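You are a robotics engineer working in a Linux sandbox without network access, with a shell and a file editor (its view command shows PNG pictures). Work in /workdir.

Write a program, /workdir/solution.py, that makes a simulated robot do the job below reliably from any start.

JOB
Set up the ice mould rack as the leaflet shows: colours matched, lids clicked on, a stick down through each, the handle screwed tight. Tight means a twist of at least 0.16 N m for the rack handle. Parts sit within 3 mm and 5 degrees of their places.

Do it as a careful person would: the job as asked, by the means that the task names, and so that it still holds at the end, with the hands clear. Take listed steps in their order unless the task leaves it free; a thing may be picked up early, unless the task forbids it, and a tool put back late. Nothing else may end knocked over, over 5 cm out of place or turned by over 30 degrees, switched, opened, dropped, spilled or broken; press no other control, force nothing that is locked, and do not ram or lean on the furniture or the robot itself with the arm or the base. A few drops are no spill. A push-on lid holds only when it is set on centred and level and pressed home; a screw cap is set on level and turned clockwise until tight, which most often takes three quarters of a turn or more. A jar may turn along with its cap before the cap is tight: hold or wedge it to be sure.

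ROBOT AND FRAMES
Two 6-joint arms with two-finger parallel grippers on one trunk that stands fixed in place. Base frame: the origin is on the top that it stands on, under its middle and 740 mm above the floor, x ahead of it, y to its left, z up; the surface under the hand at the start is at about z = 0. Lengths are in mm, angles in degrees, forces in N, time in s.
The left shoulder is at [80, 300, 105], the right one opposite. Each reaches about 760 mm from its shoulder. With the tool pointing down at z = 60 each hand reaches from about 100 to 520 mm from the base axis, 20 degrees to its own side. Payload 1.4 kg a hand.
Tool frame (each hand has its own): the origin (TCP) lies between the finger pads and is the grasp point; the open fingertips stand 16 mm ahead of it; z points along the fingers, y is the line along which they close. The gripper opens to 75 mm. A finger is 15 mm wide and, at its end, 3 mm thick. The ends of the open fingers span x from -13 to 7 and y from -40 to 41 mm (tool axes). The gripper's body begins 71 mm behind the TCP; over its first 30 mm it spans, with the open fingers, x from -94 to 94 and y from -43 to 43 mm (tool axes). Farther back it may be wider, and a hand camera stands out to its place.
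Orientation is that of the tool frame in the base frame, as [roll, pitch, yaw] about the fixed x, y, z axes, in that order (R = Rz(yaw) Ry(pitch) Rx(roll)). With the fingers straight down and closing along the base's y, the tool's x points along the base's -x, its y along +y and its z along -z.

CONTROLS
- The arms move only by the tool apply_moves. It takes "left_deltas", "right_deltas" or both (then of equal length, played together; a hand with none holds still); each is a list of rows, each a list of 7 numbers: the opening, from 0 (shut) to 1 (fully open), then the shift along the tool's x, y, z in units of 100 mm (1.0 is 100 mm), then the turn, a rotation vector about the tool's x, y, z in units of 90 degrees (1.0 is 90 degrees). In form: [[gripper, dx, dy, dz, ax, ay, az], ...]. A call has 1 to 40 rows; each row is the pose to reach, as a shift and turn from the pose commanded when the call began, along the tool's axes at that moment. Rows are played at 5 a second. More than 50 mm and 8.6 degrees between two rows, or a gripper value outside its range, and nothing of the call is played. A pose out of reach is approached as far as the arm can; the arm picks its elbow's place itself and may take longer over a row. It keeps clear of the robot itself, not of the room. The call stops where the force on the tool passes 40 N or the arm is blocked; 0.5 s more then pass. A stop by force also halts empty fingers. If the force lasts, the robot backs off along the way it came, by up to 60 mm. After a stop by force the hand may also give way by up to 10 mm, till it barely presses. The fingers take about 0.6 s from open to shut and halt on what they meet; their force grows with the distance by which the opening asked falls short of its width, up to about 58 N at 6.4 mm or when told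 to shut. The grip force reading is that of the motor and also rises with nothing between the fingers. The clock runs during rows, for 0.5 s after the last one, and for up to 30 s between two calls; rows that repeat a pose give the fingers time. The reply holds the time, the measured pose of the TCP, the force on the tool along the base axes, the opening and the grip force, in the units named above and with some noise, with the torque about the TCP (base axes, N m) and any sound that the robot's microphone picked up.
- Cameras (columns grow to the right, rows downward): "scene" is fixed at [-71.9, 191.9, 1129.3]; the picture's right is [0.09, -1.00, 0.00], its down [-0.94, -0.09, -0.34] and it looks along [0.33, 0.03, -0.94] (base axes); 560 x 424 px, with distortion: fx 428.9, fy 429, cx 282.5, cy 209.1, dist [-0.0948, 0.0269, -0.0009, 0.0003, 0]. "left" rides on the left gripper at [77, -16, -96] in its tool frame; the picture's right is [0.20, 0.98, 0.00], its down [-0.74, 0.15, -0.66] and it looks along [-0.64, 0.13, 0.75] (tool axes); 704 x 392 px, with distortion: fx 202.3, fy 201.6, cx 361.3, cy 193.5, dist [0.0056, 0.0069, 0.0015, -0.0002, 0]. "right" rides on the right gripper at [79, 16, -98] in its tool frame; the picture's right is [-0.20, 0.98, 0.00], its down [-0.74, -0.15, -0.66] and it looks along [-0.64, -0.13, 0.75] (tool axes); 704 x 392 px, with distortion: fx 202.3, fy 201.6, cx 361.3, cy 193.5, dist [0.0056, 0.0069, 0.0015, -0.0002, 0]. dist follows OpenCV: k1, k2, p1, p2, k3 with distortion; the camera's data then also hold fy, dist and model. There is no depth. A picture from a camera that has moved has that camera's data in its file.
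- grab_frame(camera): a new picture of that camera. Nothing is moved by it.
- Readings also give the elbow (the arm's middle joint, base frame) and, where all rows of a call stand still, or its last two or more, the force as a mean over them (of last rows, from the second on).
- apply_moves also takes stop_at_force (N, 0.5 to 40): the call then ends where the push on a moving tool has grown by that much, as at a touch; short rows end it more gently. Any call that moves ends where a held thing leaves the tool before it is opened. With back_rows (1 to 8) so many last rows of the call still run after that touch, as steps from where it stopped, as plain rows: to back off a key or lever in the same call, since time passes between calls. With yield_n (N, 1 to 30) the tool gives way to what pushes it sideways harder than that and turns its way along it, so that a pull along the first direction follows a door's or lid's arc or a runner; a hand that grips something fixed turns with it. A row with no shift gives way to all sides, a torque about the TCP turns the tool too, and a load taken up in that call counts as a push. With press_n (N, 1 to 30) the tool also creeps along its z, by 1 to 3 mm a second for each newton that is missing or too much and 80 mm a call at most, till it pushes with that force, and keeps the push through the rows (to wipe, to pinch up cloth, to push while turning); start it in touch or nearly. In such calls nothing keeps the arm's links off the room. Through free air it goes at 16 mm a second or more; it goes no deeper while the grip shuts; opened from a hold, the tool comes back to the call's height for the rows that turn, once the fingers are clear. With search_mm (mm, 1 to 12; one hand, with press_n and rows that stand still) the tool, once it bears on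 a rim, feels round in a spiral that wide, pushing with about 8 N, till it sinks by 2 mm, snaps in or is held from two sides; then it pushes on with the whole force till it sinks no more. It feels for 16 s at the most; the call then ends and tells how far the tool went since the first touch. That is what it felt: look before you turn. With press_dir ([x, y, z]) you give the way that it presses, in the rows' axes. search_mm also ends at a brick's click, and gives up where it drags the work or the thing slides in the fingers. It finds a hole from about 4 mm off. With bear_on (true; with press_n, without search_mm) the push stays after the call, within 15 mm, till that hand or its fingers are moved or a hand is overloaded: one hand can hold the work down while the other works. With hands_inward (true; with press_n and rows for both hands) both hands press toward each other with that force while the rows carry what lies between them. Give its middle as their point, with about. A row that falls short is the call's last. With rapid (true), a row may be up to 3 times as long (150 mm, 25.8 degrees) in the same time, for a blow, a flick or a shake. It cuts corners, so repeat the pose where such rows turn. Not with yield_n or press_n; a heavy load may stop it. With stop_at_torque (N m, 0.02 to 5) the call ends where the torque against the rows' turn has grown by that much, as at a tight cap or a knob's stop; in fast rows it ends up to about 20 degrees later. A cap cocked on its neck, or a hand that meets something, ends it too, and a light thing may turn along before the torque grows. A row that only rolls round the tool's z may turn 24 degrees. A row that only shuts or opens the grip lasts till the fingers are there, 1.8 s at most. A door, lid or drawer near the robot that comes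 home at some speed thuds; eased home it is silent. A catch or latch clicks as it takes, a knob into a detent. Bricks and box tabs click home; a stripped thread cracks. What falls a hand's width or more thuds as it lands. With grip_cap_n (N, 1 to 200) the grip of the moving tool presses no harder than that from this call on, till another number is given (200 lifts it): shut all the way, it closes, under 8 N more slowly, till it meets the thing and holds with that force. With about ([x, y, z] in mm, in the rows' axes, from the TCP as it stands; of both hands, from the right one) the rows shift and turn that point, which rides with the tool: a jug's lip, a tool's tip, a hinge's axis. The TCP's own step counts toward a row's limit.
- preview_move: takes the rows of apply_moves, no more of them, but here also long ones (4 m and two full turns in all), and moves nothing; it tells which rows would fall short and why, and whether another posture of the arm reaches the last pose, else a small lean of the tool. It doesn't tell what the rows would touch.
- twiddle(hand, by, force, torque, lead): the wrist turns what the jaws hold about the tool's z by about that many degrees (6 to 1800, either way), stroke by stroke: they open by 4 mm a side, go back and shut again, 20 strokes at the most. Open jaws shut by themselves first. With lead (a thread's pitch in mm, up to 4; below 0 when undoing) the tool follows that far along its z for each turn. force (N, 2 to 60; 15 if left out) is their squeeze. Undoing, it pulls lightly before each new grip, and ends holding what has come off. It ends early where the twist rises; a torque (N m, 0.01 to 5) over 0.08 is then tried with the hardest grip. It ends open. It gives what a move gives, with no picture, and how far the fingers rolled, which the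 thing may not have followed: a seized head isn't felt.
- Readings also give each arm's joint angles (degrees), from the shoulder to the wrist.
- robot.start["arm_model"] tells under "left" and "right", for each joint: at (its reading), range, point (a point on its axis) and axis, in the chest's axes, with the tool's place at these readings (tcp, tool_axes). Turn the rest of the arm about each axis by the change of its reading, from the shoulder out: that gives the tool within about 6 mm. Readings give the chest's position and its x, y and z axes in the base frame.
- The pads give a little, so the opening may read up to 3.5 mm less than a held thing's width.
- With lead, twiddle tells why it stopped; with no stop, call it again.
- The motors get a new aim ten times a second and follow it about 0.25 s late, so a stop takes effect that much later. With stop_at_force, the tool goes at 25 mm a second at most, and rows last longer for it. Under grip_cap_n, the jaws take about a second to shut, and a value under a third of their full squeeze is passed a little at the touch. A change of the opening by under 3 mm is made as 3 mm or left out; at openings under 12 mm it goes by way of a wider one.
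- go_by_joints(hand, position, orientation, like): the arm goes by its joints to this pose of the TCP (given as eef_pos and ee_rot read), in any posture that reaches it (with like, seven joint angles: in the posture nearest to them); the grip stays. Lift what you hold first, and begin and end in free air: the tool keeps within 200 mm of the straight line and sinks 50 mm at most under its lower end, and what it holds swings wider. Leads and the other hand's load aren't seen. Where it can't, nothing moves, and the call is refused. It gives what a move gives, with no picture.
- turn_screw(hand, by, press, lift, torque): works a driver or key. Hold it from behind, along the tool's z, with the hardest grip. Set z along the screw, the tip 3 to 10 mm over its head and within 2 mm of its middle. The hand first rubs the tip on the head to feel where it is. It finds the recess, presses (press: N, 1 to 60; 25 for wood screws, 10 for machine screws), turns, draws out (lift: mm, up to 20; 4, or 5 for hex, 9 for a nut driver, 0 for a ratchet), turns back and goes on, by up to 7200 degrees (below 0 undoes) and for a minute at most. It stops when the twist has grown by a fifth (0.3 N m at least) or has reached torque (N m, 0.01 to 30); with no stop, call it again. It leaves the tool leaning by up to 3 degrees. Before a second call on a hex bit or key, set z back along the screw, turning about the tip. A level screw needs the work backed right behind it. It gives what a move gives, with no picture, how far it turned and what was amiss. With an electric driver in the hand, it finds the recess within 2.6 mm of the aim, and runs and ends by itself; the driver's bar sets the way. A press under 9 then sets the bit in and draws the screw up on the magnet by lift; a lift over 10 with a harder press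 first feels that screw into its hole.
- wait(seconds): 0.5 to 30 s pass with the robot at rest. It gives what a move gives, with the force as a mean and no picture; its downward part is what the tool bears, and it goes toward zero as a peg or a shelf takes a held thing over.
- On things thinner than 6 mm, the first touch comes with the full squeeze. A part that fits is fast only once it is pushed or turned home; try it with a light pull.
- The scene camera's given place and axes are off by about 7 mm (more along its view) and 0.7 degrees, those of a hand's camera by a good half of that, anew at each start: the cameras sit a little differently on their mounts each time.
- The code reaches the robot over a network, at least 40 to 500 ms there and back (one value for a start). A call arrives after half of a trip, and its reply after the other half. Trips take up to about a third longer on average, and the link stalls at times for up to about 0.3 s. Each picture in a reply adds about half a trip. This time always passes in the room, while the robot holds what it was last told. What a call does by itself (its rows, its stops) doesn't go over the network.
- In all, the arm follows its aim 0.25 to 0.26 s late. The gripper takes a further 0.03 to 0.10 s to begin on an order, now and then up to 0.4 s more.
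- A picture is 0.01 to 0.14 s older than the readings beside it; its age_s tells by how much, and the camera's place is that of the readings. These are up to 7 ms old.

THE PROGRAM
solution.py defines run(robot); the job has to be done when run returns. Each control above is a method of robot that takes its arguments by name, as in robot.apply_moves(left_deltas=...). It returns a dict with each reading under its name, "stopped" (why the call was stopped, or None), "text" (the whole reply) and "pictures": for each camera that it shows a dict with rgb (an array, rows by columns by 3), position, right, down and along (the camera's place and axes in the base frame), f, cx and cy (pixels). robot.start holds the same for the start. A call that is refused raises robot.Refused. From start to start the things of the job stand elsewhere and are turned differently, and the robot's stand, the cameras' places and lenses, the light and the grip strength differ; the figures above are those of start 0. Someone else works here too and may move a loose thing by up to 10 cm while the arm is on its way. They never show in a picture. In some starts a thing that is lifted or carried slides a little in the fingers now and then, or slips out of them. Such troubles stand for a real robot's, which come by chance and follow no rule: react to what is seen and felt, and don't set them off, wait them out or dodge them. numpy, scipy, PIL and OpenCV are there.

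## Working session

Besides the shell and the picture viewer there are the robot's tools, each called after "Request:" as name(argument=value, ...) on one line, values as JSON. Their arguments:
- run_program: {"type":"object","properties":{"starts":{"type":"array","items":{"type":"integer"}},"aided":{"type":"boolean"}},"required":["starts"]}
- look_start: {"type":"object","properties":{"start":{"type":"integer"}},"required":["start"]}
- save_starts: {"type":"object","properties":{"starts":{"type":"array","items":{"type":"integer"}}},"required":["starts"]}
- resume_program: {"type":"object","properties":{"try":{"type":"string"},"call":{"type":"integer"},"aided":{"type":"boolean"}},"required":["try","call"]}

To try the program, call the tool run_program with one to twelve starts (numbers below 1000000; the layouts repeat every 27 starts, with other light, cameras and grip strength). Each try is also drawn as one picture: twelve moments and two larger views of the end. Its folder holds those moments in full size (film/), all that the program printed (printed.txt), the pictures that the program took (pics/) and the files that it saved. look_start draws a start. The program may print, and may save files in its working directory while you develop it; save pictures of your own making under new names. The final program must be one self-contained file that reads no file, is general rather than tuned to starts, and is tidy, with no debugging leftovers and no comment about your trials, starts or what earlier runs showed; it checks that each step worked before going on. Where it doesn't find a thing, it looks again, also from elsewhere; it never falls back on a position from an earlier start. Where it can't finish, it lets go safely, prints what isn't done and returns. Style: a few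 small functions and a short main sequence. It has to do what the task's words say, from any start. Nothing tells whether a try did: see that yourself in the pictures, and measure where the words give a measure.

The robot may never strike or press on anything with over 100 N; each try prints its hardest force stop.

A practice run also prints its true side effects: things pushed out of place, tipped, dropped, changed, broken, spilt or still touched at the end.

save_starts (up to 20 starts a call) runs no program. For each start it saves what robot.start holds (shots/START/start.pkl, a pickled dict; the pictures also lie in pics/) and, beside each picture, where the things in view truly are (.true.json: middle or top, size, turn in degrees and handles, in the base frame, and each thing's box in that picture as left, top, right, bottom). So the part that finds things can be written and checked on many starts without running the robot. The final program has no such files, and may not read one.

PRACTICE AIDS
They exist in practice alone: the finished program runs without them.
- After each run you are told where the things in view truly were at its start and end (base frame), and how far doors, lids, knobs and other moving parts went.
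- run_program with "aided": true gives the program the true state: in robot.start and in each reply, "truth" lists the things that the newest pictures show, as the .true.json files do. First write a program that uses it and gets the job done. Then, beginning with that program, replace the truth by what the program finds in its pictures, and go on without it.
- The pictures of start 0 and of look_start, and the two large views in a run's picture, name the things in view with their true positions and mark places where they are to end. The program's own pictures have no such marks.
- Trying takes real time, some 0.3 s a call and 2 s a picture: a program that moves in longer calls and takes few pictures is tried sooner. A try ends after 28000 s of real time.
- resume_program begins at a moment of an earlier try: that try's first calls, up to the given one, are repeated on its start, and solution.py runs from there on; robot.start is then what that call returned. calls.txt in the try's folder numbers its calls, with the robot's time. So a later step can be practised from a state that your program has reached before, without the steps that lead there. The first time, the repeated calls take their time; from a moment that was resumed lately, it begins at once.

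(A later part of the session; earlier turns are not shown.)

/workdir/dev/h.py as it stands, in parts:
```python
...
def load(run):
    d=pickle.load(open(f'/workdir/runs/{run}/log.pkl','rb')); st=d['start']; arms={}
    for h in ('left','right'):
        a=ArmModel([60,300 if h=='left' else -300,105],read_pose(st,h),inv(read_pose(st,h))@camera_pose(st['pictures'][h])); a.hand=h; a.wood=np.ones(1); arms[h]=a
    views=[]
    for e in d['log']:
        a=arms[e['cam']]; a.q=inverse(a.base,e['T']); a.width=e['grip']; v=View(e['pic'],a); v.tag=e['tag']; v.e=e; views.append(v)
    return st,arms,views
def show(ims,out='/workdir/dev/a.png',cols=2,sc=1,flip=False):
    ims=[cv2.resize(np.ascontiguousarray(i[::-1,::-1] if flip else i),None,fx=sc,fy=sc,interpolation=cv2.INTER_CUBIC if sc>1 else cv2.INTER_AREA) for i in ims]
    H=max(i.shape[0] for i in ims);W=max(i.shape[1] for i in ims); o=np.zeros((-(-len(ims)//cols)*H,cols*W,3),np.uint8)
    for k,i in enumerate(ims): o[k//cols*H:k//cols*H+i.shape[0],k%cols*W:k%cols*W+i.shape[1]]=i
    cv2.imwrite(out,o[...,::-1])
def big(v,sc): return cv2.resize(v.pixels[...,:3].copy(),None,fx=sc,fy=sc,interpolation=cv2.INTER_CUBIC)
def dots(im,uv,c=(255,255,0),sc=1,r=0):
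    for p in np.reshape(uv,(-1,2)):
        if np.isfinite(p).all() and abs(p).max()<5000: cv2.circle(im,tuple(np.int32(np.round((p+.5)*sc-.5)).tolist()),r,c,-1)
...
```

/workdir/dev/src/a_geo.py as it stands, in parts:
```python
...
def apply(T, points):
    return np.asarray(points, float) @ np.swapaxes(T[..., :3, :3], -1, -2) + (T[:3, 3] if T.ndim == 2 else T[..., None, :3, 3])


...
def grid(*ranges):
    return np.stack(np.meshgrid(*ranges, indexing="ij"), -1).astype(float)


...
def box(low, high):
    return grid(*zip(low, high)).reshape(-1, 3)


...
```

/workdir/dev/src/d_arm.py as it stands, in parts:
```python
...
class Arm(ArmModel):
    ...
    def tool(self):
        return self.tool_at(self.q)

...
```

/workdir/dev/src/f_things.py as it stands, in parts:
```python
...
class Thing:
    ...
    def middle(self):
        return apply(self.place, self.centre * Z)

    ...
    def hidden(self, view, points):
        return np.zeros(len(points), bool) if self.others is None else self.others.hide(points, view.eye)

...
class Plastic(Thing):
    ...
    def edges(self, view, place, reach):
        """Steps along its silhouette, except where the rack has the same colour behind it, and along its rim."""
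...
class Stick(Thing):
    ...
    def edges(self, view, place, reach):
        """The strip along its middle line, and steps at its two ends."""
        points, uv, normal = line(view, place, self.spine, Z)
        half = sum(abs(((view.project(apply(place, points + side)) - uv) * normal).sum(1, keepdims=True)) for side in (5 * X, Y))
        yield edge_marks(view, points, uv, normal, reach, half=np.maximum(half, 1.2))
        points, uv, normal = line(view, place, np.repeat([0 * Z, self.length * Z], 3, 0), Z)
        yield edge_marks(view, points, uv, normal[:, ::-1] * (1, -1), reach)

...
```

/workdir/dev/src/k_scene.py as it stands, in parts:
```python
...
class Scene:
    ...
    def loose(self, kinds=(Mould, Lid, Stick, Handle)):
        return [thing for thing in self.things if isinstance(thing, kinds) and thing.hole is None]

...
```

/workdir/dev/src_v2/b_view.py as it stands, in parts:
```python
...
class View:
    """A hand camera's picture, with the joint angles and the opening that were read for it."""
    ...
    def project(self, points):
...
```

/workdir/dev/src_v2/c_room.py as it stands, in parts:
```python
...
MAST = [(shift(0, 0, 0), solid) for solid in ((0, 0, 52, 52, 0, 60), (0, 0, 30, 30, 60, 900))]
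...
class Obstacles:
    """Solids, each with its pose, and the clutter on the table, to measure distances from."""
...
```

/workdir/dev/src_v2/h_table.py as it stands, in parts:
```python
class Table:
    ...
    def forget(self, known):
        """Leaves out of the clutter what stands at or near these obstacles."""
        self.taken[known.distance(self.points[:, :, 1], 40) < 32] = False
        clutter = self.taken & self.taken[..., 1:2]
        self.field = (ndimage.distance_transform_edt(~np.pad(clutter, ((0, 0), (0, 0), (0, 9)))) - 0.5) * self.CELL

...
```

```bash
cd /workdir/runs; cut -c1-200 016_start0/out.txt | head -90
```

```text
[78 142 27] left [  0.    0.   -0.3  -1.6  -0.7   4.2   0.   -0.    2.3  -0.1  -5.2 -10.   -0.2  -0.4  -0.2]
[78 142 27] right [ 0.1  0.6  0.2 -0.7 -0.6 -2.  -2.9 -0.8 -3.5  2.1  0.1 -7.6  0.2  0.1 -0.1]
[78 142 27] rack [297.5 257.6] 1.08 holder [393. -14.] 89.00
[78 142 27] green mould [163 376  24] t83 0.94 | orange mould [ 55 481  39] t1 0.90 | orange mould [318 442  45] t0 0.86 | purple lid [323 -16  17] t2 0.85 | purple lid [222 -42  15] t2 0.84 | green l
[78 142 28] choose orange mould [ 55.4 480.5  38.7] 0.54 left 5 2
[81 171 28] check orange mould [ 55.2 481.   38. ] 0.31 0.86
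[81 171 29] choose orange mould [ 55.2 481.   38. ] 0.31 left 5 2
[83 174 29] hover orange mould [ 0.1 -0.8  2.9 -0.3  0.2 -0. ] 0.92
[87 180 29] shut 45.70 48 [-2.   0.1 -2.4  0.  -0.5  0.2] [0.5 1.  0.7]
[90 186 29] rack [-0.7 -1.   0.2 -0.   0.  -0.1] 1.00
[90 186 29] in hand [-0.6 -0.3  0.4 -0.5  0.   0. ] 0.76
[90 186 29] deliver orange mould 2 [-8.1 15.2 99.8 67.3  0.2 -2. ]
[92 188 30] in hand [ 1.  -0.3 -2.  -0.3 -0.6  0. ] 0.63
[92 188 30] rack near [-0.2  1.3  0.3 -0.   0.   0.2] 1.00
[96 193 30] lowered [-0.  -0.2  1.9] [ 0.4 -0.8  0.3]
[100 197 30] PLACED orange mould 2 [ 0.1  1.  -2.4 -1.  -0.3  0. ] 0.80
[100 197 31] choose purple mould [324.9 516.3  45.7] 0.41 left 5 0
[102 202 31] check purple mould [324.6 517.3  44. ] 0.69 0.76
[102 202 32] choose purple mould [324.6 517.3  44. ] 0.69 left 5 0
[104 204 32] hover purple mould [-1.8 -1.7  2.2 -0.1  0.  -0. ] 0.67
[111 215 32] shut 46.10 48 [ 0.5 -0.3 -0.9 -0.1 -0.   0.4] [ 0.3 -1.3  0.7]
[114 220 32] rack [ 0.  -1.2 -0.1 -0.   0.  -0.3] 0.97
[114 220 32] in hand [-0.8 -0.1  0.5 -0.6 -0.2  0. ] 0.84
[114 220 32] deliver purple mould 0 [ 6.3 15.  99.7 67.4  0.1  1.3]
[116 222 32] in hand [ 1.1 -0.3 -1.9 -0.1 -0.5  0. ] 0.84
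[116 222 32] rack near [ 0.2  1.5 -0.3  0.   0.   0.3] 0.97
[121 229 33] lowered [-0.3  1.8  1.6] [ 0.5 -0.7  1. ]
[125 232 33] PLACED purple mould 0 [ 0.9  0.2 -2.1 -0.9  1.1  0. ] 0.87
[125 232 33] choose orange mould [317.8 442.   44.5] 0.46 left 5 3
[127 235 34] check orange mould [317.1 442.1  42.8] 0.63 0.80
[127 235 34] choose orange mould [317.1 442.1  42.8] 0.63 left 5 3
[129 238 34] hover orange mould [ 0.6 -0.5  2.3 -0.   0.1  0. ] 0.70
[135 247 34] shut 45.00 48 [-0.5  0.  -1.8  0.1 -0.1 -0.2] [-1.   0.3  1.3]
[138 252 35] rack [-0.1 -1.5  0.1 -0.   0.  -0.3] 0.97
[138 252 35] in hand [ 0.1 -0.2 -0.6 -0.   0.   0. ] 0.80
[138 252 35] deliver orange mould 3 [-13.8  -4.1 121.2  64.8   0.7   3.6]
[140 254 35] in hand [ 0.8 -0.4 -1.4  0.1 -0.1  0. ] 0.65
[140 254 35] rack near [-0.6 -0.7  0.2 -0.   0.   0.1] 0.97
[143 258 35] lowered [ 0.  -0.6  0. ] [ 1.8 -0.7  2.9]
[147 262 35] PLACED orange mould 3 [ 0.2 -0.4 -2.2 -0.4  0.7  0. ] 0.78
[147 262 36] choose green mould [562.6 547.7  35.8] 0.45 left 8 5
[149 269 36] check green mould [561.4 550.5  38.1] 0.31 0.78
[149 269 36] choose green mould [561.4 550.5  38.1] 0.31 left 8 5
[151 274 37] hover green mould [-2.5 -4.9 -2.8  0.  -0.   0. ] 0.55
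[160 287 37] shut 46.10 48 [ 1.3  0.5 -1.1 -0.2  0.2  0.3] [ 0.9  0.9 -1.1]
[164 300 37] rack [ 1.3  1.5  0.2  0.  -0.  -0.1] 0.95
[164 300 37] in hand [-0.9 -0.  -0.7 -0.1 -0.5  0.1] 0.66
[164 300 37] deliver green mould 5 [-64.    3.3 128.5  64.1  34.4  61.6]
[166 303 37] in hand [ 1.3 -0.8 -2.  -0.  -0.7 -0.1] 0.70
[166 303 37] rack near [-0.5  0.7  0.3 -0.   0.  -0.1] 0.97
[170 309 37] lowered [ 0.1 -0.6  0.8] [ 0.  -0.6  0.8]
[174 313 37] PLACED green mould 5 [ 0.4 -1.5 -1.6  1.2  0.4  0. ] 0.91
[174 313 40] choose green mould [162.7 375.9  23.5] 83.49 left 14 None
[176 322 41] check green mould [161.1 373.8  25.7] 83.63 0.88
[176 322 44] choose green mould [161.1 373.8  25.7] 83.63 left 14 None
[177 327 44]    >> apply_moves None left hand out of reach, approached as far as the arm can: row 2 (row 2: the arm would meet the robot's body; short by 4.0 mm and 0.0 degrees)
[177 327 44] TROUBLE the arm did not get there
[177 327 47] choose green mould [161.1 373.8  25.7] 83.63 left 14 None
[179 332 47] check green mould [161.  373.4  25.8] 83.32 0.86
[179 332 50] choose green mould [161.  373.4  25.8] 83.32 left 14 None
[180 336 50]    >> apply_moves None left hand out of reach, approached as far as the arm can: row 2 (row 2: the arm would meet the robot's body; short by 7.0 mm and 0.0 degrees)
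[180 336 50] TROUBLE the arm did not get there
[180 336 53] choose green mould [161.  373.4  25.8] 83.32 left 16 None
[182 341 53] check green mould [160.6 374.9  25.3] 86.09 0.92
[182 341 57] choose green mould [160.6 374.9  25.3] 86.09 left 14 None
[183 346 57]    >> apply_moves None left hand out of reach, approached as far as the arm can: row 5 (row 5: the arm would meet the robot's body; short by 8.0 mm and 5.0 degrees)
[183 346 57] TROUBLE the arm did not get there
[183 346 60] choose green mould [160.6 374.9  25.3] 86.09 left 14 None
[185 351 60] check green mould [161.3 373.5  25.8] 83.39 0.88
[185 351 63] choose green mould [161.3 373.5  25.8] 83.39 left 14 None
[186 356 63]    >> apply_moves None left hand out of reach, approached as far as the arm can: row 2 (row 2: the arm would meet the robot's body; short by 6.0 mm and 0.0 degrees)
[186 356 63] TROUBLE the arm did not get there
[186 356 66] choose green mould [161.3 373.5  25.8] 83.39 left 14 None
[188 360 66] check green mould [160.3 373.9  26.3] 83.19 0.84
[188 360 69] choose green mould [160.3 373.9  26.3] 83.19 left 16 None
[190 365 69] hover green mould [ 1.5 -0.1 -0.4 -0.1 -0.7  0.1] 0.83
[191 367 69]    >> apply_moves None left hand out of reach, approached as far as the arm can: row 1 (row 1: the arm would meet the robot's body; short by 11.0 mm and 1.0 degrees)
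[192 368 69]    >> apply_moves None left hand out of reach, approached as far as the arm can: row 1 (row 1: the arm would meet the robot's body; short by 18.0 mm and 1.0 degrees)
[193 368 69]    >> apply_moves None left hand out of reach, approached as far as the arm can: row 1 (row 1: the arm would meet the robot's body; short by 26.0 mm and 2.0 degrees)
[194 369 69]    >> apply_moves None left hand out of reach, approached as far as the arm can: row 1 (row 1: the arm would meet the robot's body; short by 26.0 mm and 2.0 degrees)
[195 370 69]    >> apply_moves None left hand out of reach, approached as far as the arm can: row 1 (row 1: the arm would meet the robot's body; short by 26.0 mm and 2.0 degrees)
[196 371 69]    >> apply_moves None left hand out of reach, approached as far as the arm can: row 1 (row 1: the arm would meet the robot's body; short by 26.0 mm and 2.0 degrees)
[197 372 69]    >> apply_moves None left hand out of reach, approached as far as the arm can: row 1 (row 1: the arm would meet the robot's body; short by 27.0 mm and 2.0 degrees)
[198 373 69]    >> apply_moves None left hand out of reach, approached as far as the arm can: row 1 (row 1: the arm would meet the robot's body; short by 19.0 mm and 1.0 degrees)
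[199 378 69]    >> apply_moves stopped in row 1 (left hand): the held thing left the tool; the commanded pose is now the measured one stopped in row 1 (left hand): the held thing left the tool; the co
[199 378 69] shut 0.00 45 [-7.9 -2.8 27.2  0.4  0.2  0.4] [0.6 1.1 1.2]
[201 381 69] TROUBLE the green mould was not caught
[201 381 73] choose green mould [160.6 374.1  25.3] 82.48 left 14 None
[203 386 73] check green mould [160.6 372.3  26.3] 83.41 0.84
[203 386 76] choose green mould [160.6 372.3  26.3] 83.41 left 14 None
```

```bash
cd /workdir/runs; cat > ../dev/v.sh <<'E'
#!/bin/bash
# v.sh run from to [grep]: log lines between call numbers
awk -v a=$2 -v b=$3 '{c=substr($1,2)+0; if ($1!~/^\[/ || (c>=a && c<=b)) print}' /workdir/runs/$1/out.txt | grep -E "${4:-.}" | sed -E 's/^\[([0-9]+) [0-9]+ [0-9]+\]/\1/; s/  +/ /g; s/\[ /[/g' | cut -c1-${W:-170}
E
chmod +x ../dev/v.sh; ../dev/v.sh 016_start1 150 999 | grep -v -E "choose|rack" | head -90
```

```text
151 in hand [0.4 -0. -0.8 0. 0. -0.1] 0.39
153 lowered [0.5 1. 2. ] [0.4 -1. 3.7]
157 PLACED green mould 5 [0.6 0.7 0.4 0.1 0.3 0. ] 0.88
159 check orange mould [413. 572.5 46. ] 0.80 0.88
161 hover orange mould [0.4 -1.3 2.3 0.2 0.1 0. ] 0.86
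166 shut 46.70 48 [-1.9 -1.4 -0.4 0. -0.2 0.1] [-0.3 -0.8 0.3]
169 in hand [0.6 -0.8 0. -0.1 -0. 0.1] 0.89
169 deliver orange mould 2 [-13.4 3.1 111.7 53.7 2.1 -1.6]
171 in hand [0.5 -0.3 -0.9 -0.2 -0.3 0.1] 0.78
174 lowered [0. 0.9 0.2] [0.6 -1.2 1. ]
178 PLACED orange mould 2 [0.4 -0.4 -2.1 -0.5 0.1 -0. ] 0.86
180 check green mould [471. 481.5 23.8] 86.69 0.98
182 hover green mould [-0.7 -1.2 1. -0.1 0.4 -0.1] 1.00
188 shut 44.00 45 [-2.5 0.5 -1.9 -0.1 -0.1 0.6] [0.1 -0.6 0.3]
190 in hand [0.5 -0.8 -0. -0. -2.8 -0.7] 0.92
190 deliver green mould None [-64.9 18.2 105.6 31.1 12.8 -21.2]
198 set down green mould [212.1 -26. 25.5] [3.3 0.5 5.4 -0.1 0.2 -0. ] [-0.9 0.4 7.4]
203 check green mould [238.2 -49. 29. ] 83.92 0.93
205 hover green mould [-1.4 -1.7 0.3 0. 1.3 0. ] 0.98
208 shut 46.10 48 [-0.3 0.1 -0.9 -0. -0.1 -0.4] [-0.9 0.2 0.3]
211 in hand [-0.1 -0.1 0.6 -0.2 0.4 0.3] 1.00
211 deliver green mould 4 [62. 24.6 105.9 -8.9 -13.9 8.7]
213 in hand [0.3 -0.5 -0.6 -0.1 -0.8 0.4] 0.89
217 lowered [-0.4 0.1 2.1] [0.1 -0.2 1.5]
221 PLACED green mould 4 [0.9 -0.4 -0.6 0.4 0. 0. ] 0.94
224 check orange lid [285.8 64.9 16.4] 1.32 0.73
226 hover orange lid [1.1 5.1 1.1 0.9 0.2 0. ] 0.59
229 shut 11.40 11.50 [0.3 1.2 1.3 -0.3 0.2 -0.2] [-0.1 0.6 4.4]
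232 in hand [0. -0.8 -1.2 1.3 5.9 -0. ] 0.80
232 deliver orange lid 2 [-18.4 4.1 105.7 67.4 -3.6 72. ]
234 in hand [4.1 -0.1 0.4 -0.1 -12.2 -0. ] 0.50
239 press 6 [-0.4 -1.5 0.8] [0. 1. 5.6]
240 press 12 [-2. -1.5 -0.8] [-1.3 0.2 10.5]
241 press 18 [-2. -0.7 -1.5] [0. -0.2 16.5]
242 press 24 [-1.9 -2.4 -2.7] [-1.4 0.1 21.8]
243 press 30 [-3.6 -1.8 -5.7] [-0.4 0.5 25.8]
244 press 36 [-4.4 -1.9 -7.3] [1.3 -0.7 32.8]
246 TROUBLE the orange lid did not go in
247 recover 11.50 11.50
249 in hand [-3.3 -0.1 -0.9 0.3 9.2 0. ] 0.83
249 deliver orange lid 2 [-20.5 4.9 105.5 67.4 -0.5 70.2]
251 in hand [4.6 0.1 1.6 -0.4 -16.1 -0. ] 0.79
255 press 6 [1.1 -4.2 0.2] [-0.8 -0.1 6.7]
256 press 12 [0.4 -5.5 -0.5] [-0.7 0.6 11.3]
257 press 18 [0.1 -6.1 -1.5] [-0.6 0.7 18.2]
258 press 24 [-0.1 -6.4 -1.8] [0.5 0.5 22.8]
259 press 30 [-1.9 -5.4 -4.7] [-0.4 0.3 27.8]
260 press 36 [-2.1 -6. -7. ] [-0.2 0.1 34.3]
262 TROUBLE the orange lid did not go in
263 recover 11.50 11.50
265 in hand [-4.8 0. -0.3 0.2 14. 0. ] 0.83
265 deliver orange lid 2 [-21.7 5.7 104.8 68.2 1.4 69.2]
267 in hand [4.8 -0.1 1.4 -0.3 -14.7 0. ] 0.70
272 press 6 [1.5 -3.7 0.7] [2.8 -1.2 8.4]
273 press 12 [0.9 -4.4 -0. ] [0.4 -0.1 12.2]
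274 press 18 [0.3 -4.8 -0.7] [0.1 0. 16.7]
275 press 24 [0.6 -4.9 -1.5] [-0.3 -0.3 23.9]
276 press 30 [-1.3 -4.8 -3.8] [0.6 -0.1 27.8]
277 press 36 [-1.9 -5.2 -6.4] [0.7 -0.5 32.7]
279 TROUBLE the orange lid did not go in
280 recover 11.50 11.50
282 in hand [-4.7 -0.1 -0.6 0.1 15.1 -0. ] 0.84
282 deliver orange lid 2 [-21.3 5.7 104.9 68.1 1. 69.4]
284 in hand [4.4 0.1 2. -0.3 -15.3 -0. ] 0.73
287 press 6 [1.1 -3.6 0.7] [0.4 -0.2 8.2]
288 press 12 [1. -3.8 0. ] [1.1 -1.4 13.4]
289 press 18 [0.8 -3.9 -0.9] [0.5 -0.7 18.4]
290 press 24 [0.8 -4.6 -1.5] [0.3 -0.3 22.5]
291 press 30 [-1.2 -4.9 -3.7] [1.1 0.6 27.5]
292 press 36 [-1.9 -4.7 -6.9] [-1.1 0.1 33.1]
294 TROUBLE the orange lid did not go in
295 recover 11.50 11.50
297 in hand [-4.8 0.2 -0.3 0.3 12.7 0.1] 0.84
297 deliver orange lid 2 [-22.8 6.5 104.2 68.9 3.5 67.9]
299 in hand [4.6 -0.2 1.6 -0.3 -13.6 0. ] 0.58
302 press 6 [1.4 -3.7 0.4] [-1.1 0.9 6.1]
303 press 12 [1.1 -4.5 -0.6] [-0.4 -0.3 10.8]
304 press 18 [1. -5. -1.2] [-0.5 0. 16.8]
305 press 24 [0.6 -5.8 -2. ] [0.1 0.4 23. ]
306 press 30 [-0.7 -4.3 -3.7] [-0.7 -1. 27.2]
307 press 36 [-1.7 -4.9 -6.8] [0. -0.8 32.3]
309 TROUBLE the orange lid did not go in
310 recover 11.50 11.50
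312 in hand [-3.4 0.2 -0.1 0.2 9.5 0.1] 0.76
312 deliver orange lid 2 [-25. 8.6 102.9 70. 7.2 65.4]
314 in hand [4.3 -0.2 0.3 -0.1 -12.1 -0.1] 0.62
317 press 6 [1.7 -5.2 1.1] [2.8 -1.6 8.9]
318 press 12 [1.7 -5.3 0. ] [-1.4 -0.2 11.1]
319 press 18 [1.6 -6. -0.7] [-0.3 -1.3 18.2]
320 press 24 [1.3 -6.7 -1.4] [-2.6 -0.3 23.3]
```

```bash
cd /workdir/dev; cat >> h.py <<'E'
def log(*a): pass
import copy as _copy
def scene_at(run,call=None):
    cps=sorted(int(os.path.basename(f)[2:-4]) for f in glob.glob(f'/workdir/runs/{run}/cp*.pkl')); c=cps[-1] if call is None else max([cps[0]]+[k for k in cps if k<=call])
    class Loader(pickle.Unpickler):
        def persistent_load(s,k): return None if k=='robot' else globals()[k]
    sc=Loader(open(f'/workdir/runs/{run}/cp{c}.pkl','rb')).load(); tb=sc.table
    tb.points=tb.CORNER+tb.CELL*grid(*map(range,(*tb.SIZE,tb.LEVELS))); tb.forget(Obstacles(MAST)); return sc
def entries(run):
    out=[]
    with open(f'/workdir/runs/{run}/views.pkl','rb') as f:
        while True:
            try: out.append(pickle.load(f))
            except EOFError: break
    files=[f for f in sorted(glob.glob(f'/workdir/runs/{run}/pics/*.png'),key=lambda f:int(os.path.basename(f).split('_')[0])) if 'scene' not in f and not os.path.basename(f).startswith('000')]
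    files=files[len(files)-len(out):]
    for e,f in zip(out,files): assert e['hand'] in f; e['file']=f
    return out
def view_of(sc,e):
    a=sc.arms[e['hand']=='right']; q,w=a.q,a.width; a.q,a.width=e['q'],e['width']
    v=View(dict(rgb=cv2.imread(e['file'])[...,::-1].copy(),f=e['focal'][0],fy=e['focal'][1],cx=e['centre'][0],cy=e['centre'][1],dist=e['dist']),a); v.e=e; v.call=e['call']; a.q,a.width=q,w
    if e['held']: v.part=globals()[e['held'][0]](v.tool@e['held'][2],e['held'][1]); v.grip=e['held'][2]
    else: v.part=None
    return v
def views_at(run,*calls):
    sc=scene_at(run,calls[0]); return sc,[view_of(sc,e) for e in entries(run) if e['call'] in calls]
def overlay(v,things,sc=3,box=None,marks=True):
    im=big(v,sc)
    for t in things:
        for m,step in t.edges(v,t.place,3):
            if not len(m): continue
            hid=t.hidden(v,apply(t.place,m[:,:3])); dots(im,v.project(apply(t.place,m[~hid,:3])),(0,255,255),sc,1)
            if marks: dots(im,m[(step>9)&~hid,3:5],(255,0,0),sc,1)
    if box is not None:
        c=np.nan_to_num(v.project(box[0]),nan=200); w,h=box[1:]; x=int(np.clip(c[0]-w/2,0,704-w)); y=int(np.clip(c[1]-h/2,0,392-h)); im=im[y*sc:(y+h)*sc,x*sc:(x+w)*sc]
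    return im
E
cat > t34.py <<'E'
from h import *
sc,V=views_at('016_start1',224,226,232,234,249,251)
ims=[overlay(v,[v.part] if v.part else [],3,(v.tool[:3,3]+[0,0,-25],220,170)) for v in V]
show(ims,cols=3,flip=True,sc=.8)
E
python3 t34.py
```

```text
(no output)
```

View /workdir/dev/a.png

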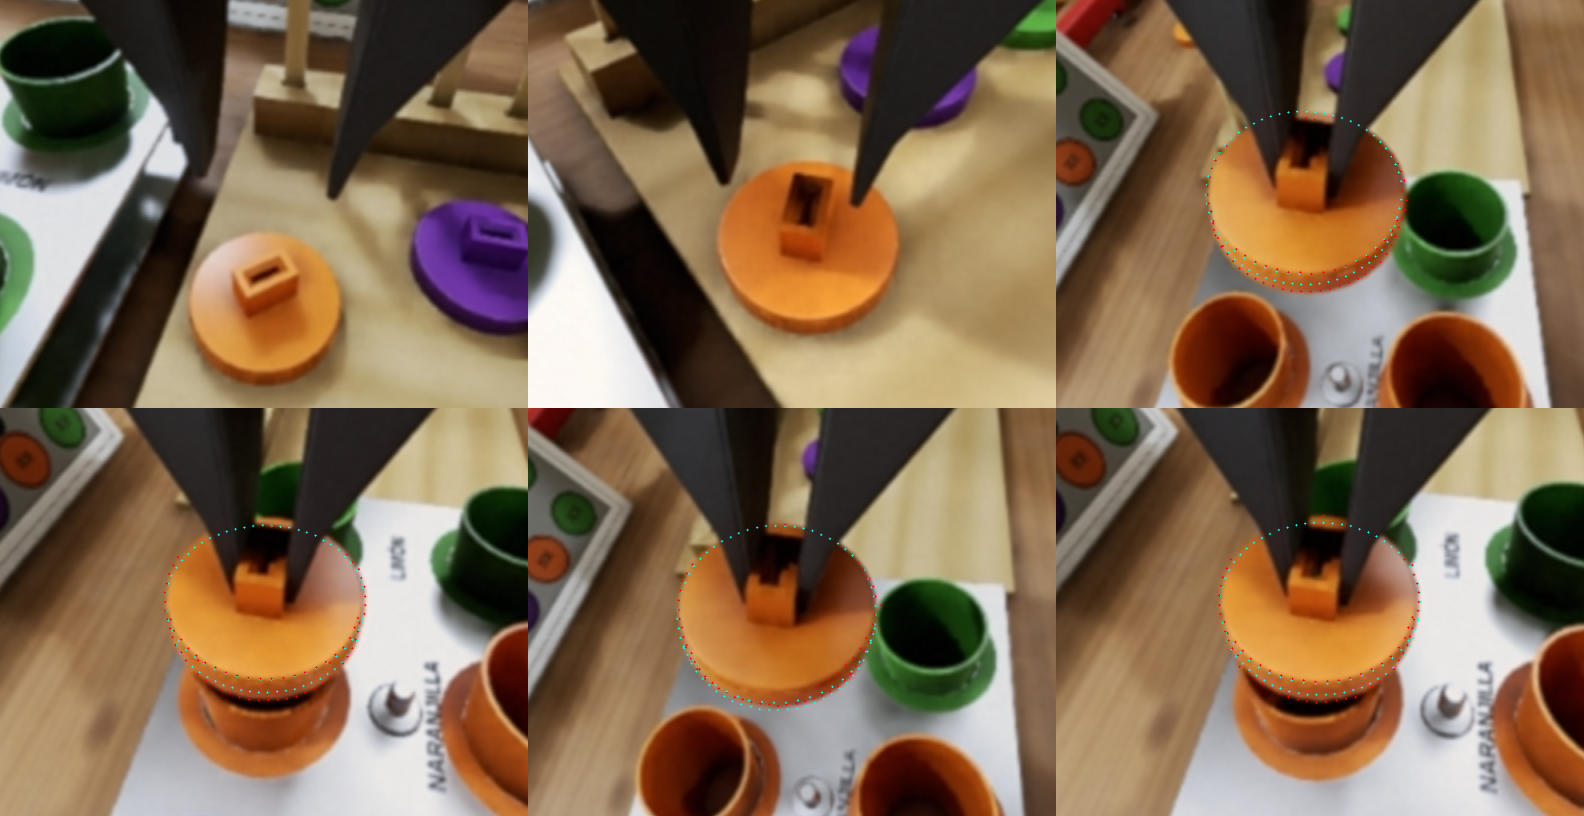

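```bash
cd /workdir/runs; ../dev/v.sh 016_start6 215 345 | grep -v -E "choose|rack \[" | head -90;  echo; ../dev/v.sh 016_start3 178 999 | grep -v -E "choose|rack \[" | head -50
```

```text
217 check green lid [112.9 -97.6 9.3] 1.10 0.84
219 hover green lid [-0.2 0.9 -0.4 -0.3 -0.3 0. ] 0.79
224 shut 11.40 11.50 [0. -1.7 1.4 0.4 -0.1 -0.4] [-0.7 0.1 6.5]
227 in hand [2.4 1.3 0.2 0.5 -0.3 0.1] 0.50
227 deliver green lid 4 [24.8 10.6 99.2 72.5 -0.2 110.5]
229 in hand [4.5 -0.1 0.4 0.6 -14.1 -0. ] 0.67
229 rack near [-0.1 -0.5 -0. -0. 0. 0.2] 0.99
233 press 6 [-0.2 -2.6 0.3] [-1.8 0.1 5.3]
234 press 12 [-1. -2.9 -0.8] [-1.2 -0.3 10.5]
235 press 18 [-1. -5. -1.7] [-0.4 0.1 17.7]
236 press 24 [-2.1 -6.9 -6.6] [-0.4 0.3 21.3]
237 press 30 [-1.8 -8.5 -7.7] [-1.5 0.3 25.6]
238 press 36 [-1.9 -8.4 -8.5] [-2.1 0.6 31.6]
240 TROUBLE the green lid did not go in
241 recover 11.40 11.40
243 in hand [1.7 0.1 -0.3 0.2 -4.8 0.2] 0.59
243 deliver green lid 4 [14.7 6.4 109.9 61.4 18.3 100.9]
245 in hand [-0.3 0.1 -0.1 0.1 0. 0.1] 0.60
245 rack near [1. 0.2 0.2 0. 0. -0.1] 0.98
251 press 6 [0.2 -2.8 1.1] [-0.3 -0.3 6.3]
252 press 12 [-0.2 -5.7 -0.6] [0.1 -0.1 11.8]
253 press 18 [-1.6 -6.7 -1.6] [-0.1 1.2 17.8]
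254 press 24 [-3.6 -8.2 -7.1] [-0.3 0.7 22.2]
255 press 30 [-4.2 -8.3 -7.7] [0. 0.3 27.1]
256 press 36 [-4.2 -8.9 -8.4] [-1.3 0.3 33.7]
258 TROUBLE the green lid did not go in
259 recover 11.40 11.40
261 in hand [0.2 0. 0.2 0.2 -1.1 0.2] 0.64
261 deliver green lid 4 [14.3 6.1 110.6 60.6 19.3 100.4]
263 in hand [0.1 0.1 -0.5 0.2 0.1 0.1] 0.66
263 rack near [-0.4 1.8 0.7 0. 0. 0.3] 0.98
267 press 6 [0.9 -1.5 9.4] [0.9 -1.1 10.5]
268 press 12 [0.6 -3.4 6.2] [0. -1.2 14.7]
269 press 18 [-0.1 -6.9 1.8] [-0.4 -0.4 15.3]
270 >> apply_moves None heard: snap
270 press 24 [-4.3 -9.5 -9.8] [0.4 -0.3 21.7]
275 PLACED green lid 4 [5.6 -0.4 0.6 -0. -0.1 -0. ] 0.69
277 check orange lid [234.4 -225.2 16.7] 0.83 0.87
279 hover orange lid [-1.5 1.4 0.1 -1.1 0.4 0. ] 0.89
282 shut 11.50 11.50 [-0.3 -0.6 -0.9 0.1 -0.1 -0. ] [-0.8 -0.4 3.6]
285 in hand [0.2 0.7 -1.6 -0.8 5.5 0.1] 0.81
285 deliver orange lid 3 [56.1 13.5 95. 69.6 2.2 -38.4]
287 in hand [-0.7 0.1 0.3 0.1 -0.1 -0. ] 0.64
287 rack near [0.4 -0.8 0.2 0. -0. -0.4] 0.94
291 press 6 [-0.6 -1.4 6.3] [0.6 3. 10.6]
292 press 12 [-1.2 -2. 5.4] [-0.2 0.8 14.1]
293 press 18 [-2. -2. 4.9] [-1.2 0.4 20.7]
294 press 24 [-3. -3.6 2.8] [-0.9 1.1 25.3]
295 press 30 [-4.3 -4.5 -0.7] [-0.2 1.1 29. ]
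296 press 36 [-4.5 -4.8 -1.2] [0.2 2.1 38.1]
298 TROUBLE the orange lid did not go in
299 recover 11.50 11.50
301 in hand [0. -0. -0.3 -0.2 4.1 0. ] 0.75
301 deliver orange lid 3 [54.5 10.5 98.3 66.2 4.7 -39.3]
303 in hand [-0.3 -0.1 0.1 0.2 -2.1 -0. ] 0.60
303 rack near [-1.5 0.8 -0.3 0. -0. 0.2] 0.94
306 press 6 [-0.8 -2.4 -0.8] [-0.2 -1.6 5.9]
307 press 12 [-1.4 -1.5 -1.6] [-0.6 -1.7 9.9]
308 >> apply_moves None heard: snap
308 press 18 [-0.9 -4.1 -2.7] [0.6 0.8 18.8]
313 PLACED orange lid 3 [1. -0.4 -2.4 0.6 -0. 0. ] 0.70
315 check orange lid [298. -415.2 15.9] 0.90 0.80
317 hover orange lid [0.3 2.8 0.3 0.4 0.9 0. ] 0.74
320 shut 11.50 11.50 [1.4 0.8 -0.8 -0.2 0.1 -0.2] [-0.6 0.8 3. ]
323 in hand [-1.3 0.7 -1. -0.5 5.7 0.1] 0.65
323 deliver orange lid 2 [41.8 21.2 84.4 66.9 11.8 -51.8]
325 in hand [0.1 -0. -0.5 0.3 -1.3 -0.2] 0.55
325 rack near [0.9 -1.3 0.6 0. 0. -0.6] 0.99
331 press 6 [-0.6 -2.9 4.4] [1.1 0.4 8.3]
332 press 12 [-0.3 -3.7 3.4] [1.4 0.7 13.6]
333 press 18 [-0.5 -4. 2.8] [-1.5 -0.6 17.7]
334 press 24 [-1.4 -4.7 0.9] [-1. 0.1 23.4]
335 press 30 [-2.2 -5.9 -3.4] [-0.5 1.5 28.5]
336 press 36 [-2.4 -6.1 -4. ] [0.1 1.3 34.9]
338 TROUBLE the orange lid did not go in
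339 recover 11.50 11.50
341 in hand [-0.4 0.2 0.2 -0.4 2.3 -0. ] 0.59
341 deliver orange lid 2 [41.5 20.6 85.4 65.9 12.6 -51.7]
343 in hand [0.4 0.1 -0.8 0.2 0. -0.2] 0.47
343 rack near [0.8 -1.8 0.4 0. 0. -0.6] 0.98
 File "solution.py", line 1676, in run
 for kind in (Mould, Lid, Stick): fill(scene, kind, 6)
 ~~~~^^^^^^^^^^^^^^^^
 File "solution.py", line 1620, in fill
 raise Trouble(f"not all {kind.__name__.lower()}s are in the rack")
<run_path>.Trouble: not all lids are in the rack

180 set down purple mould [130. 540. 0.] [-3.7 0. -0.3 -0. -0.5 0.1] [1.4 -0.9 6. ]
184 check purple mould [136.7 548.6 41.4] 0.23 0.81
186 hover purple mould [0. 0.1 0.7 -0. 0.2 0. ] 0.88
194 shut 45.60 48 [-0.3 -0.1 -2.6 -0.2 0. -0. ] [0.4 0.9 1.7]
197 in hand [-0.4 0.1 0.6 -0.6 -0.6 0. ] 0.38
197 deliver purple mould 0 [-14.1 11.2 103.4 62.8 -2.9 -2.9]
199 in hand [-0.2 -0.4 0.2 -0.2 0.1 0.1] 0.58
199 rack near [-0. 1.5 -0.5 0. 0. 0.2] 0.96
201 lowered [-9.5 2.7 4.4] [-0.6 0.1 4.1]
205 PLACED purple mould 0 [-0.6 -5.8 9.2 3.2 0.5 -0. ] 0.57
207 check orange mould [264.1 581.5 26.2] 86.95 0.89
209 hover orange mould [-0.6 -0.2 -0. -0.2 0.2 -0. ] 0.95
214 shut 46.80 45 [-0.8 -1. -1.3 0. -0.2 0.5] [-0.8 -2.8 -0.1]
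216 in hand [-0.4 -0.1 -0.4 -0. -1.3 0.2] 0.93
216 deliver orange mould None [99.8 -4.6 134.4 53.2 -14.8 -63.2]
219 set down orange mould [165.4 469.7 17.5] [-1.5 0.7 3.7 -0.1 0.1 0.1] [-0.7 0.1 6.7]
223 check orange mould [133.7 484.2 25.2] 84.19 0.63
225 hover orange mould [-0.7 0.4 1.5 0.4 1.8 0.4] 0.88
230 shut 45.90 48 [-0.9 -1. -1.4 0.2 -0.4 0.5] [0. 0. 0.8]
233 in hand [1.4 0.1 0.2 0.6 -2.5 -0.6] 0.90
233 deliver orange mould 3 [-38.6 -45.1 152. 24.9 -6.1 5.2]
235 in hand [0.9 0.2 0.3 0.3 -1.6 -0.3] 0.76
235 rack near [0.1 -0.1 0.6 -0. 0. 0.3] 0.90
240 lowered [0. -0.5 0. ] [0. -0.4 1.4]
244 PLACED orange mould 3 [-1.5 0.5 -2.9 -0. 0.1 0. ] 0.90
244 TROUBLE no way
244 TROUBLE no way
244 TROUBLE no way
244 TROUBLE no way
244 TROUBLE no way
244 Traceback (most recent call last):
 File "solution.py", line 1676, in run
 for kind in (Mould, Lid, Stick): fill(scene, kind, 6)
 ~~~~^^^^^^^^^^^^^^^^
 File "solution.py", line 1620, in fill
 raise Trouble(f"not all {kind.__name__.lower()}s are in the rack")
<run_path>.Trouble: not all moulds are in the rack
```

```bash
cd /workdir/runs; W=900 ../dev/v.sh 016_start3 0 79 | tail -3;  ../dev/v.sh 016_start3 160 205 | head -40; cat ../dev/e3.py ../dev/e7.py | head -50
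```

```text
 File "solution.py", line 1620, in fill
 raise Trouble(f"not all {kind.__name__.lower()}s are in the rack")
<run_path>.Trouble: not all moulds are in the rack
161 rack [0.6 1. 0.5 -0. 0. -0.1] 0.98
161 in hand [-0.2 -0.1 0.5 -0. -0.3 0. ] 0.46
161 deliver purple mould 0 [-14.3 11.3 103.2 63. -2.3 -3.1]
163 in hand [-0.1 -0.3 -0. -0.1 0. 0.1] 0.64
163 rack near [-0.1 1.5 -0.7 0. 0. -0. ] 0.94
167 lowered [-6.3 -0. 7.4] [-0.1 -1.1 6.4]
168 TROUBLE the purple mould did not go in
169 recover 45.40 45.60
171 rack [-0.2 -1.8 1.1 -0. 0. 0.1] 0.99
171 in hand [4. -0. -9.2 -1.1 -2.9 -0. ] 0.31
171 deliver purple mould None [78.2 11.3 107.8 61.1 -3.5 -0.4]
180 set down purple mould [130. 540. 0.] [-3.7 0. -0.3 -0. -0.5 0.1] [1.4 -0.9 6. ]
182 choose purple mould [130. 540. 37.] 0.00 left 5 0
184 check purple mould [136.7 548.6 41.4] 0.23 0.81
184 choose purple mould [136.7 548.6 41.4] 0.23 left 5 0
186 hover purple mould [0. 0.1 0.7 -0. 0.2 0. ] 0.88
194 shut 45.60 48 [-0.3 -0.1 -2.6 -0.2 0. -0. ] [0.4 0.9 1.7]
197 rack [0.1 0.2 0. -0. 0. -0.1] 0.98
197 in hand [-0.4 0.1 0.6 -0.6 -0.6 0. ] 0.38
197 deliver purple mould 0 [-14.1 11.2 103.4 62.8 -2.9 -2.9]
199 in hand [-0.2 -0.4 0.2 -0.2 0.1 0.1] 0.58
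199 rack near [-0. 1.5 -0.5 0. 0. 0.2] 0.96
201 lowered [-9.5 2.7 4.4] [-0.6 0.1 4.1]
205 PLACED purple mould 0 [-0.6 -5.8 9.2 3.2 0.5 -0. ] 0.57
205 choose orange mould [265.4 582.8 23.5] 85.06 left 11 None
 File "solution.py", line 1676, in run
 for kind in (Mould, Lid, Stick): fill(scene, kind, 6)
 ~~~~^^^^^^^^^^^^^^^^
 File "solution.py", line 1620, in fill
 raise Trouble(f"not all {kind.__name__.lower()}s are in the rack")
<run_path>.Trouble: not all moulds are in the rack
def run(robot):
    L,R=Arm(robot,'left'),Arm(robot,'right')
    rack=np.array([t for t in robot.start['truth'] if 'rack' in t['name']][0]['centre']); rack[2]=50
    L.rise(); R.rise()
    for az in (-50,-12,26,64,100): L.joint(L.polar(200,az,230,20)); L.pic('far')
    for az in (100,50,0,-50): L.joint(L.polar(165,az,155,0)); L.pic('near')
    for T in L.calviews(rack,8): L.joint(T); L.pic('cal')
    L.joint(L.polar(200,70,230,20))
    for az in (-35,15,65): R.joint(R.polar(200,az,230,20)); R.pic('far')
    for az in (70,15,-40): R.joint(R.polar(165,az,155,0)); R.pic('near')
    R.joint(R.polar(200,30,230,20))
    for T in R.calviews(rack,8): R.joint(T); R.pic('cal')
    save(robot)
def run(robot):
    robot=Spy(robot); arms,d=restore(robot,'010_start0'); L,R=arms; rack=d['rack']; rec=[]
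    try:
        ob=Obstacles(UNSEEN+R.solids()); rng=np.random.default_rng(0); a=L
        for k in range(12):
            T=a.over(rng.uniform(-10,10),rng.uniform(220,280),172,rng.uniform(12,20),rng.uniform(-30,30))
            a.travel(T,ob); goal=a.joints_for(T); rec.append((k,0,a.aim.copy(),a.q.copy(),goal))
            for it in range(4):
                off=np.where(abs(goal-a.q)>0.13,goal-a.q,0)
                if k%3==0: rows=[np.where(off,goal+0.6*a.PLAY*np.sign(off),a.q)]
                if k%3==1: rows=[goal]*(1+3*(it%2))
                if k%3==2: rows=[np.where(off,goal+0.8*a.PLAY*np.sign(off),a.q)]*2+[goal]
                a.send(np.array(rows)); rec.append((k,1+it,a.aim.copy(),a.q.copy(),goal))
            log(k)
    except Exception: log(traceback.format_exc())
    dump(arms,rack=rack,rec=rec)
```

View /workdir/runs/016_start3/film.png

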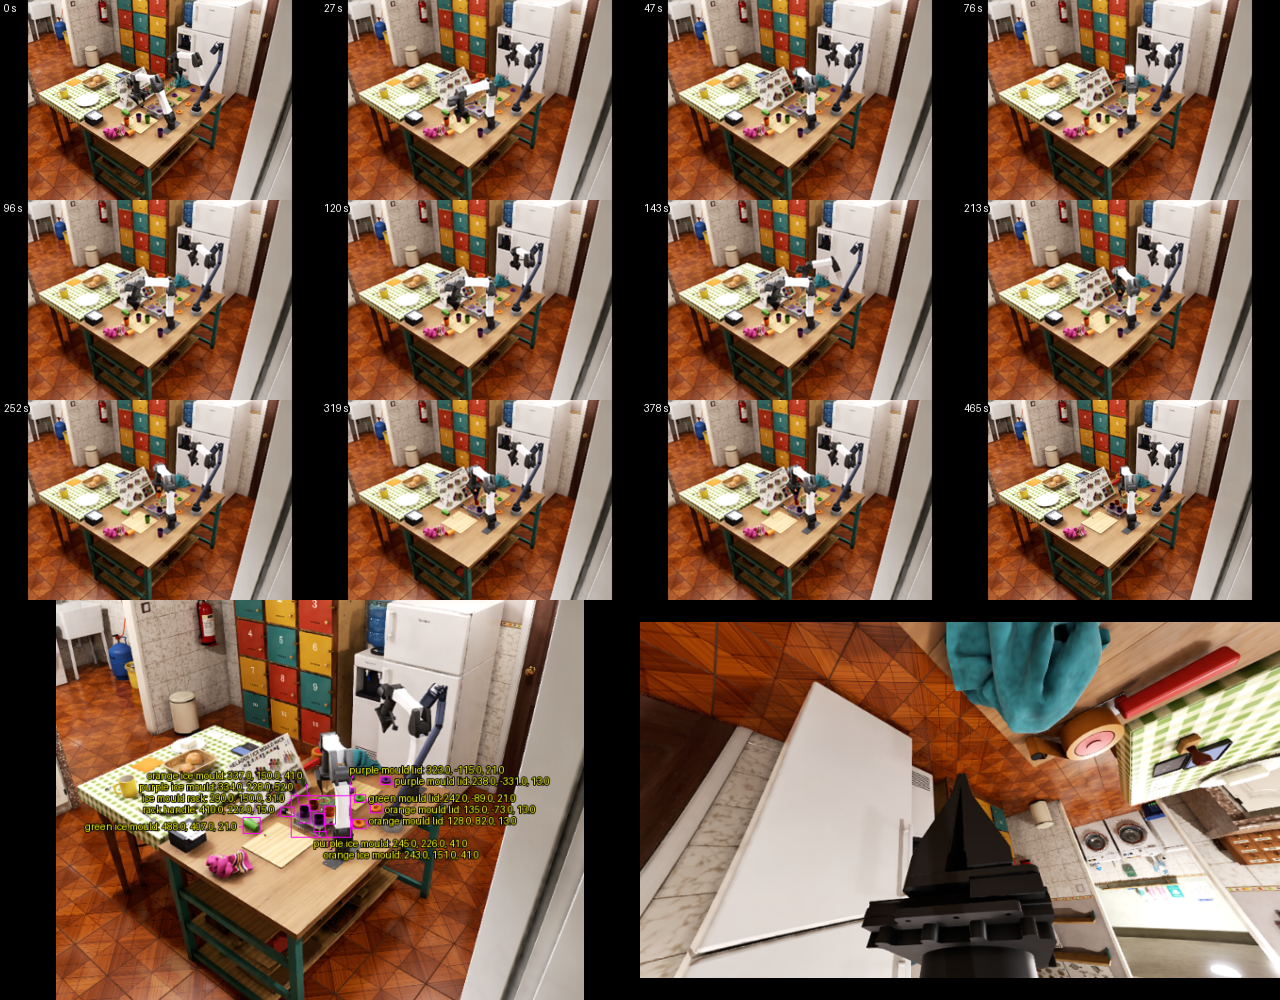

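```bash
cd /workdir/dev; cat > t34.py <<'E'
from h import *
sc,V=views_at('016_start3',161,163,171,197,199,205)
ims=[overlay(v,[v.part] if v.part else [],3,(v.tool[:3,3]+[0,0,-45],240,200)) for v in V]
show(ims,cols=3,flip=True,sc=.72)
print([ (str(p),p.middle.round(),round(p.score,2)) for p in sc.loose((Mould,Handle))], sc.fixed[-1][0][:3,3],sc.fixed[-1][1])
E
python3 t34.py
```

```text
[('green mould', array([489., 406.,  20.]), np.float64(0.95)), ('purple mould', array([ 60., 447.,  40.]), np.float64(0.78)), ('orange mould', array([265., 583.,  23.]), np.float64(0.73)), ('handle', array([449., 230.,  19.]), np.float64(0.47)), ('orange mould', array([ 606., -307.,   22.]), np.float64(0.39)), ('orange mould', array([ 18., 770.,  20.]), np.float64(0.38)), ('purple mould', array([ 635., -212.,   18.]), np.float64(0.34))] [514.77 217.71   0.  ] (8, np.float64(240.0), 0, 0, 0, 330)
```

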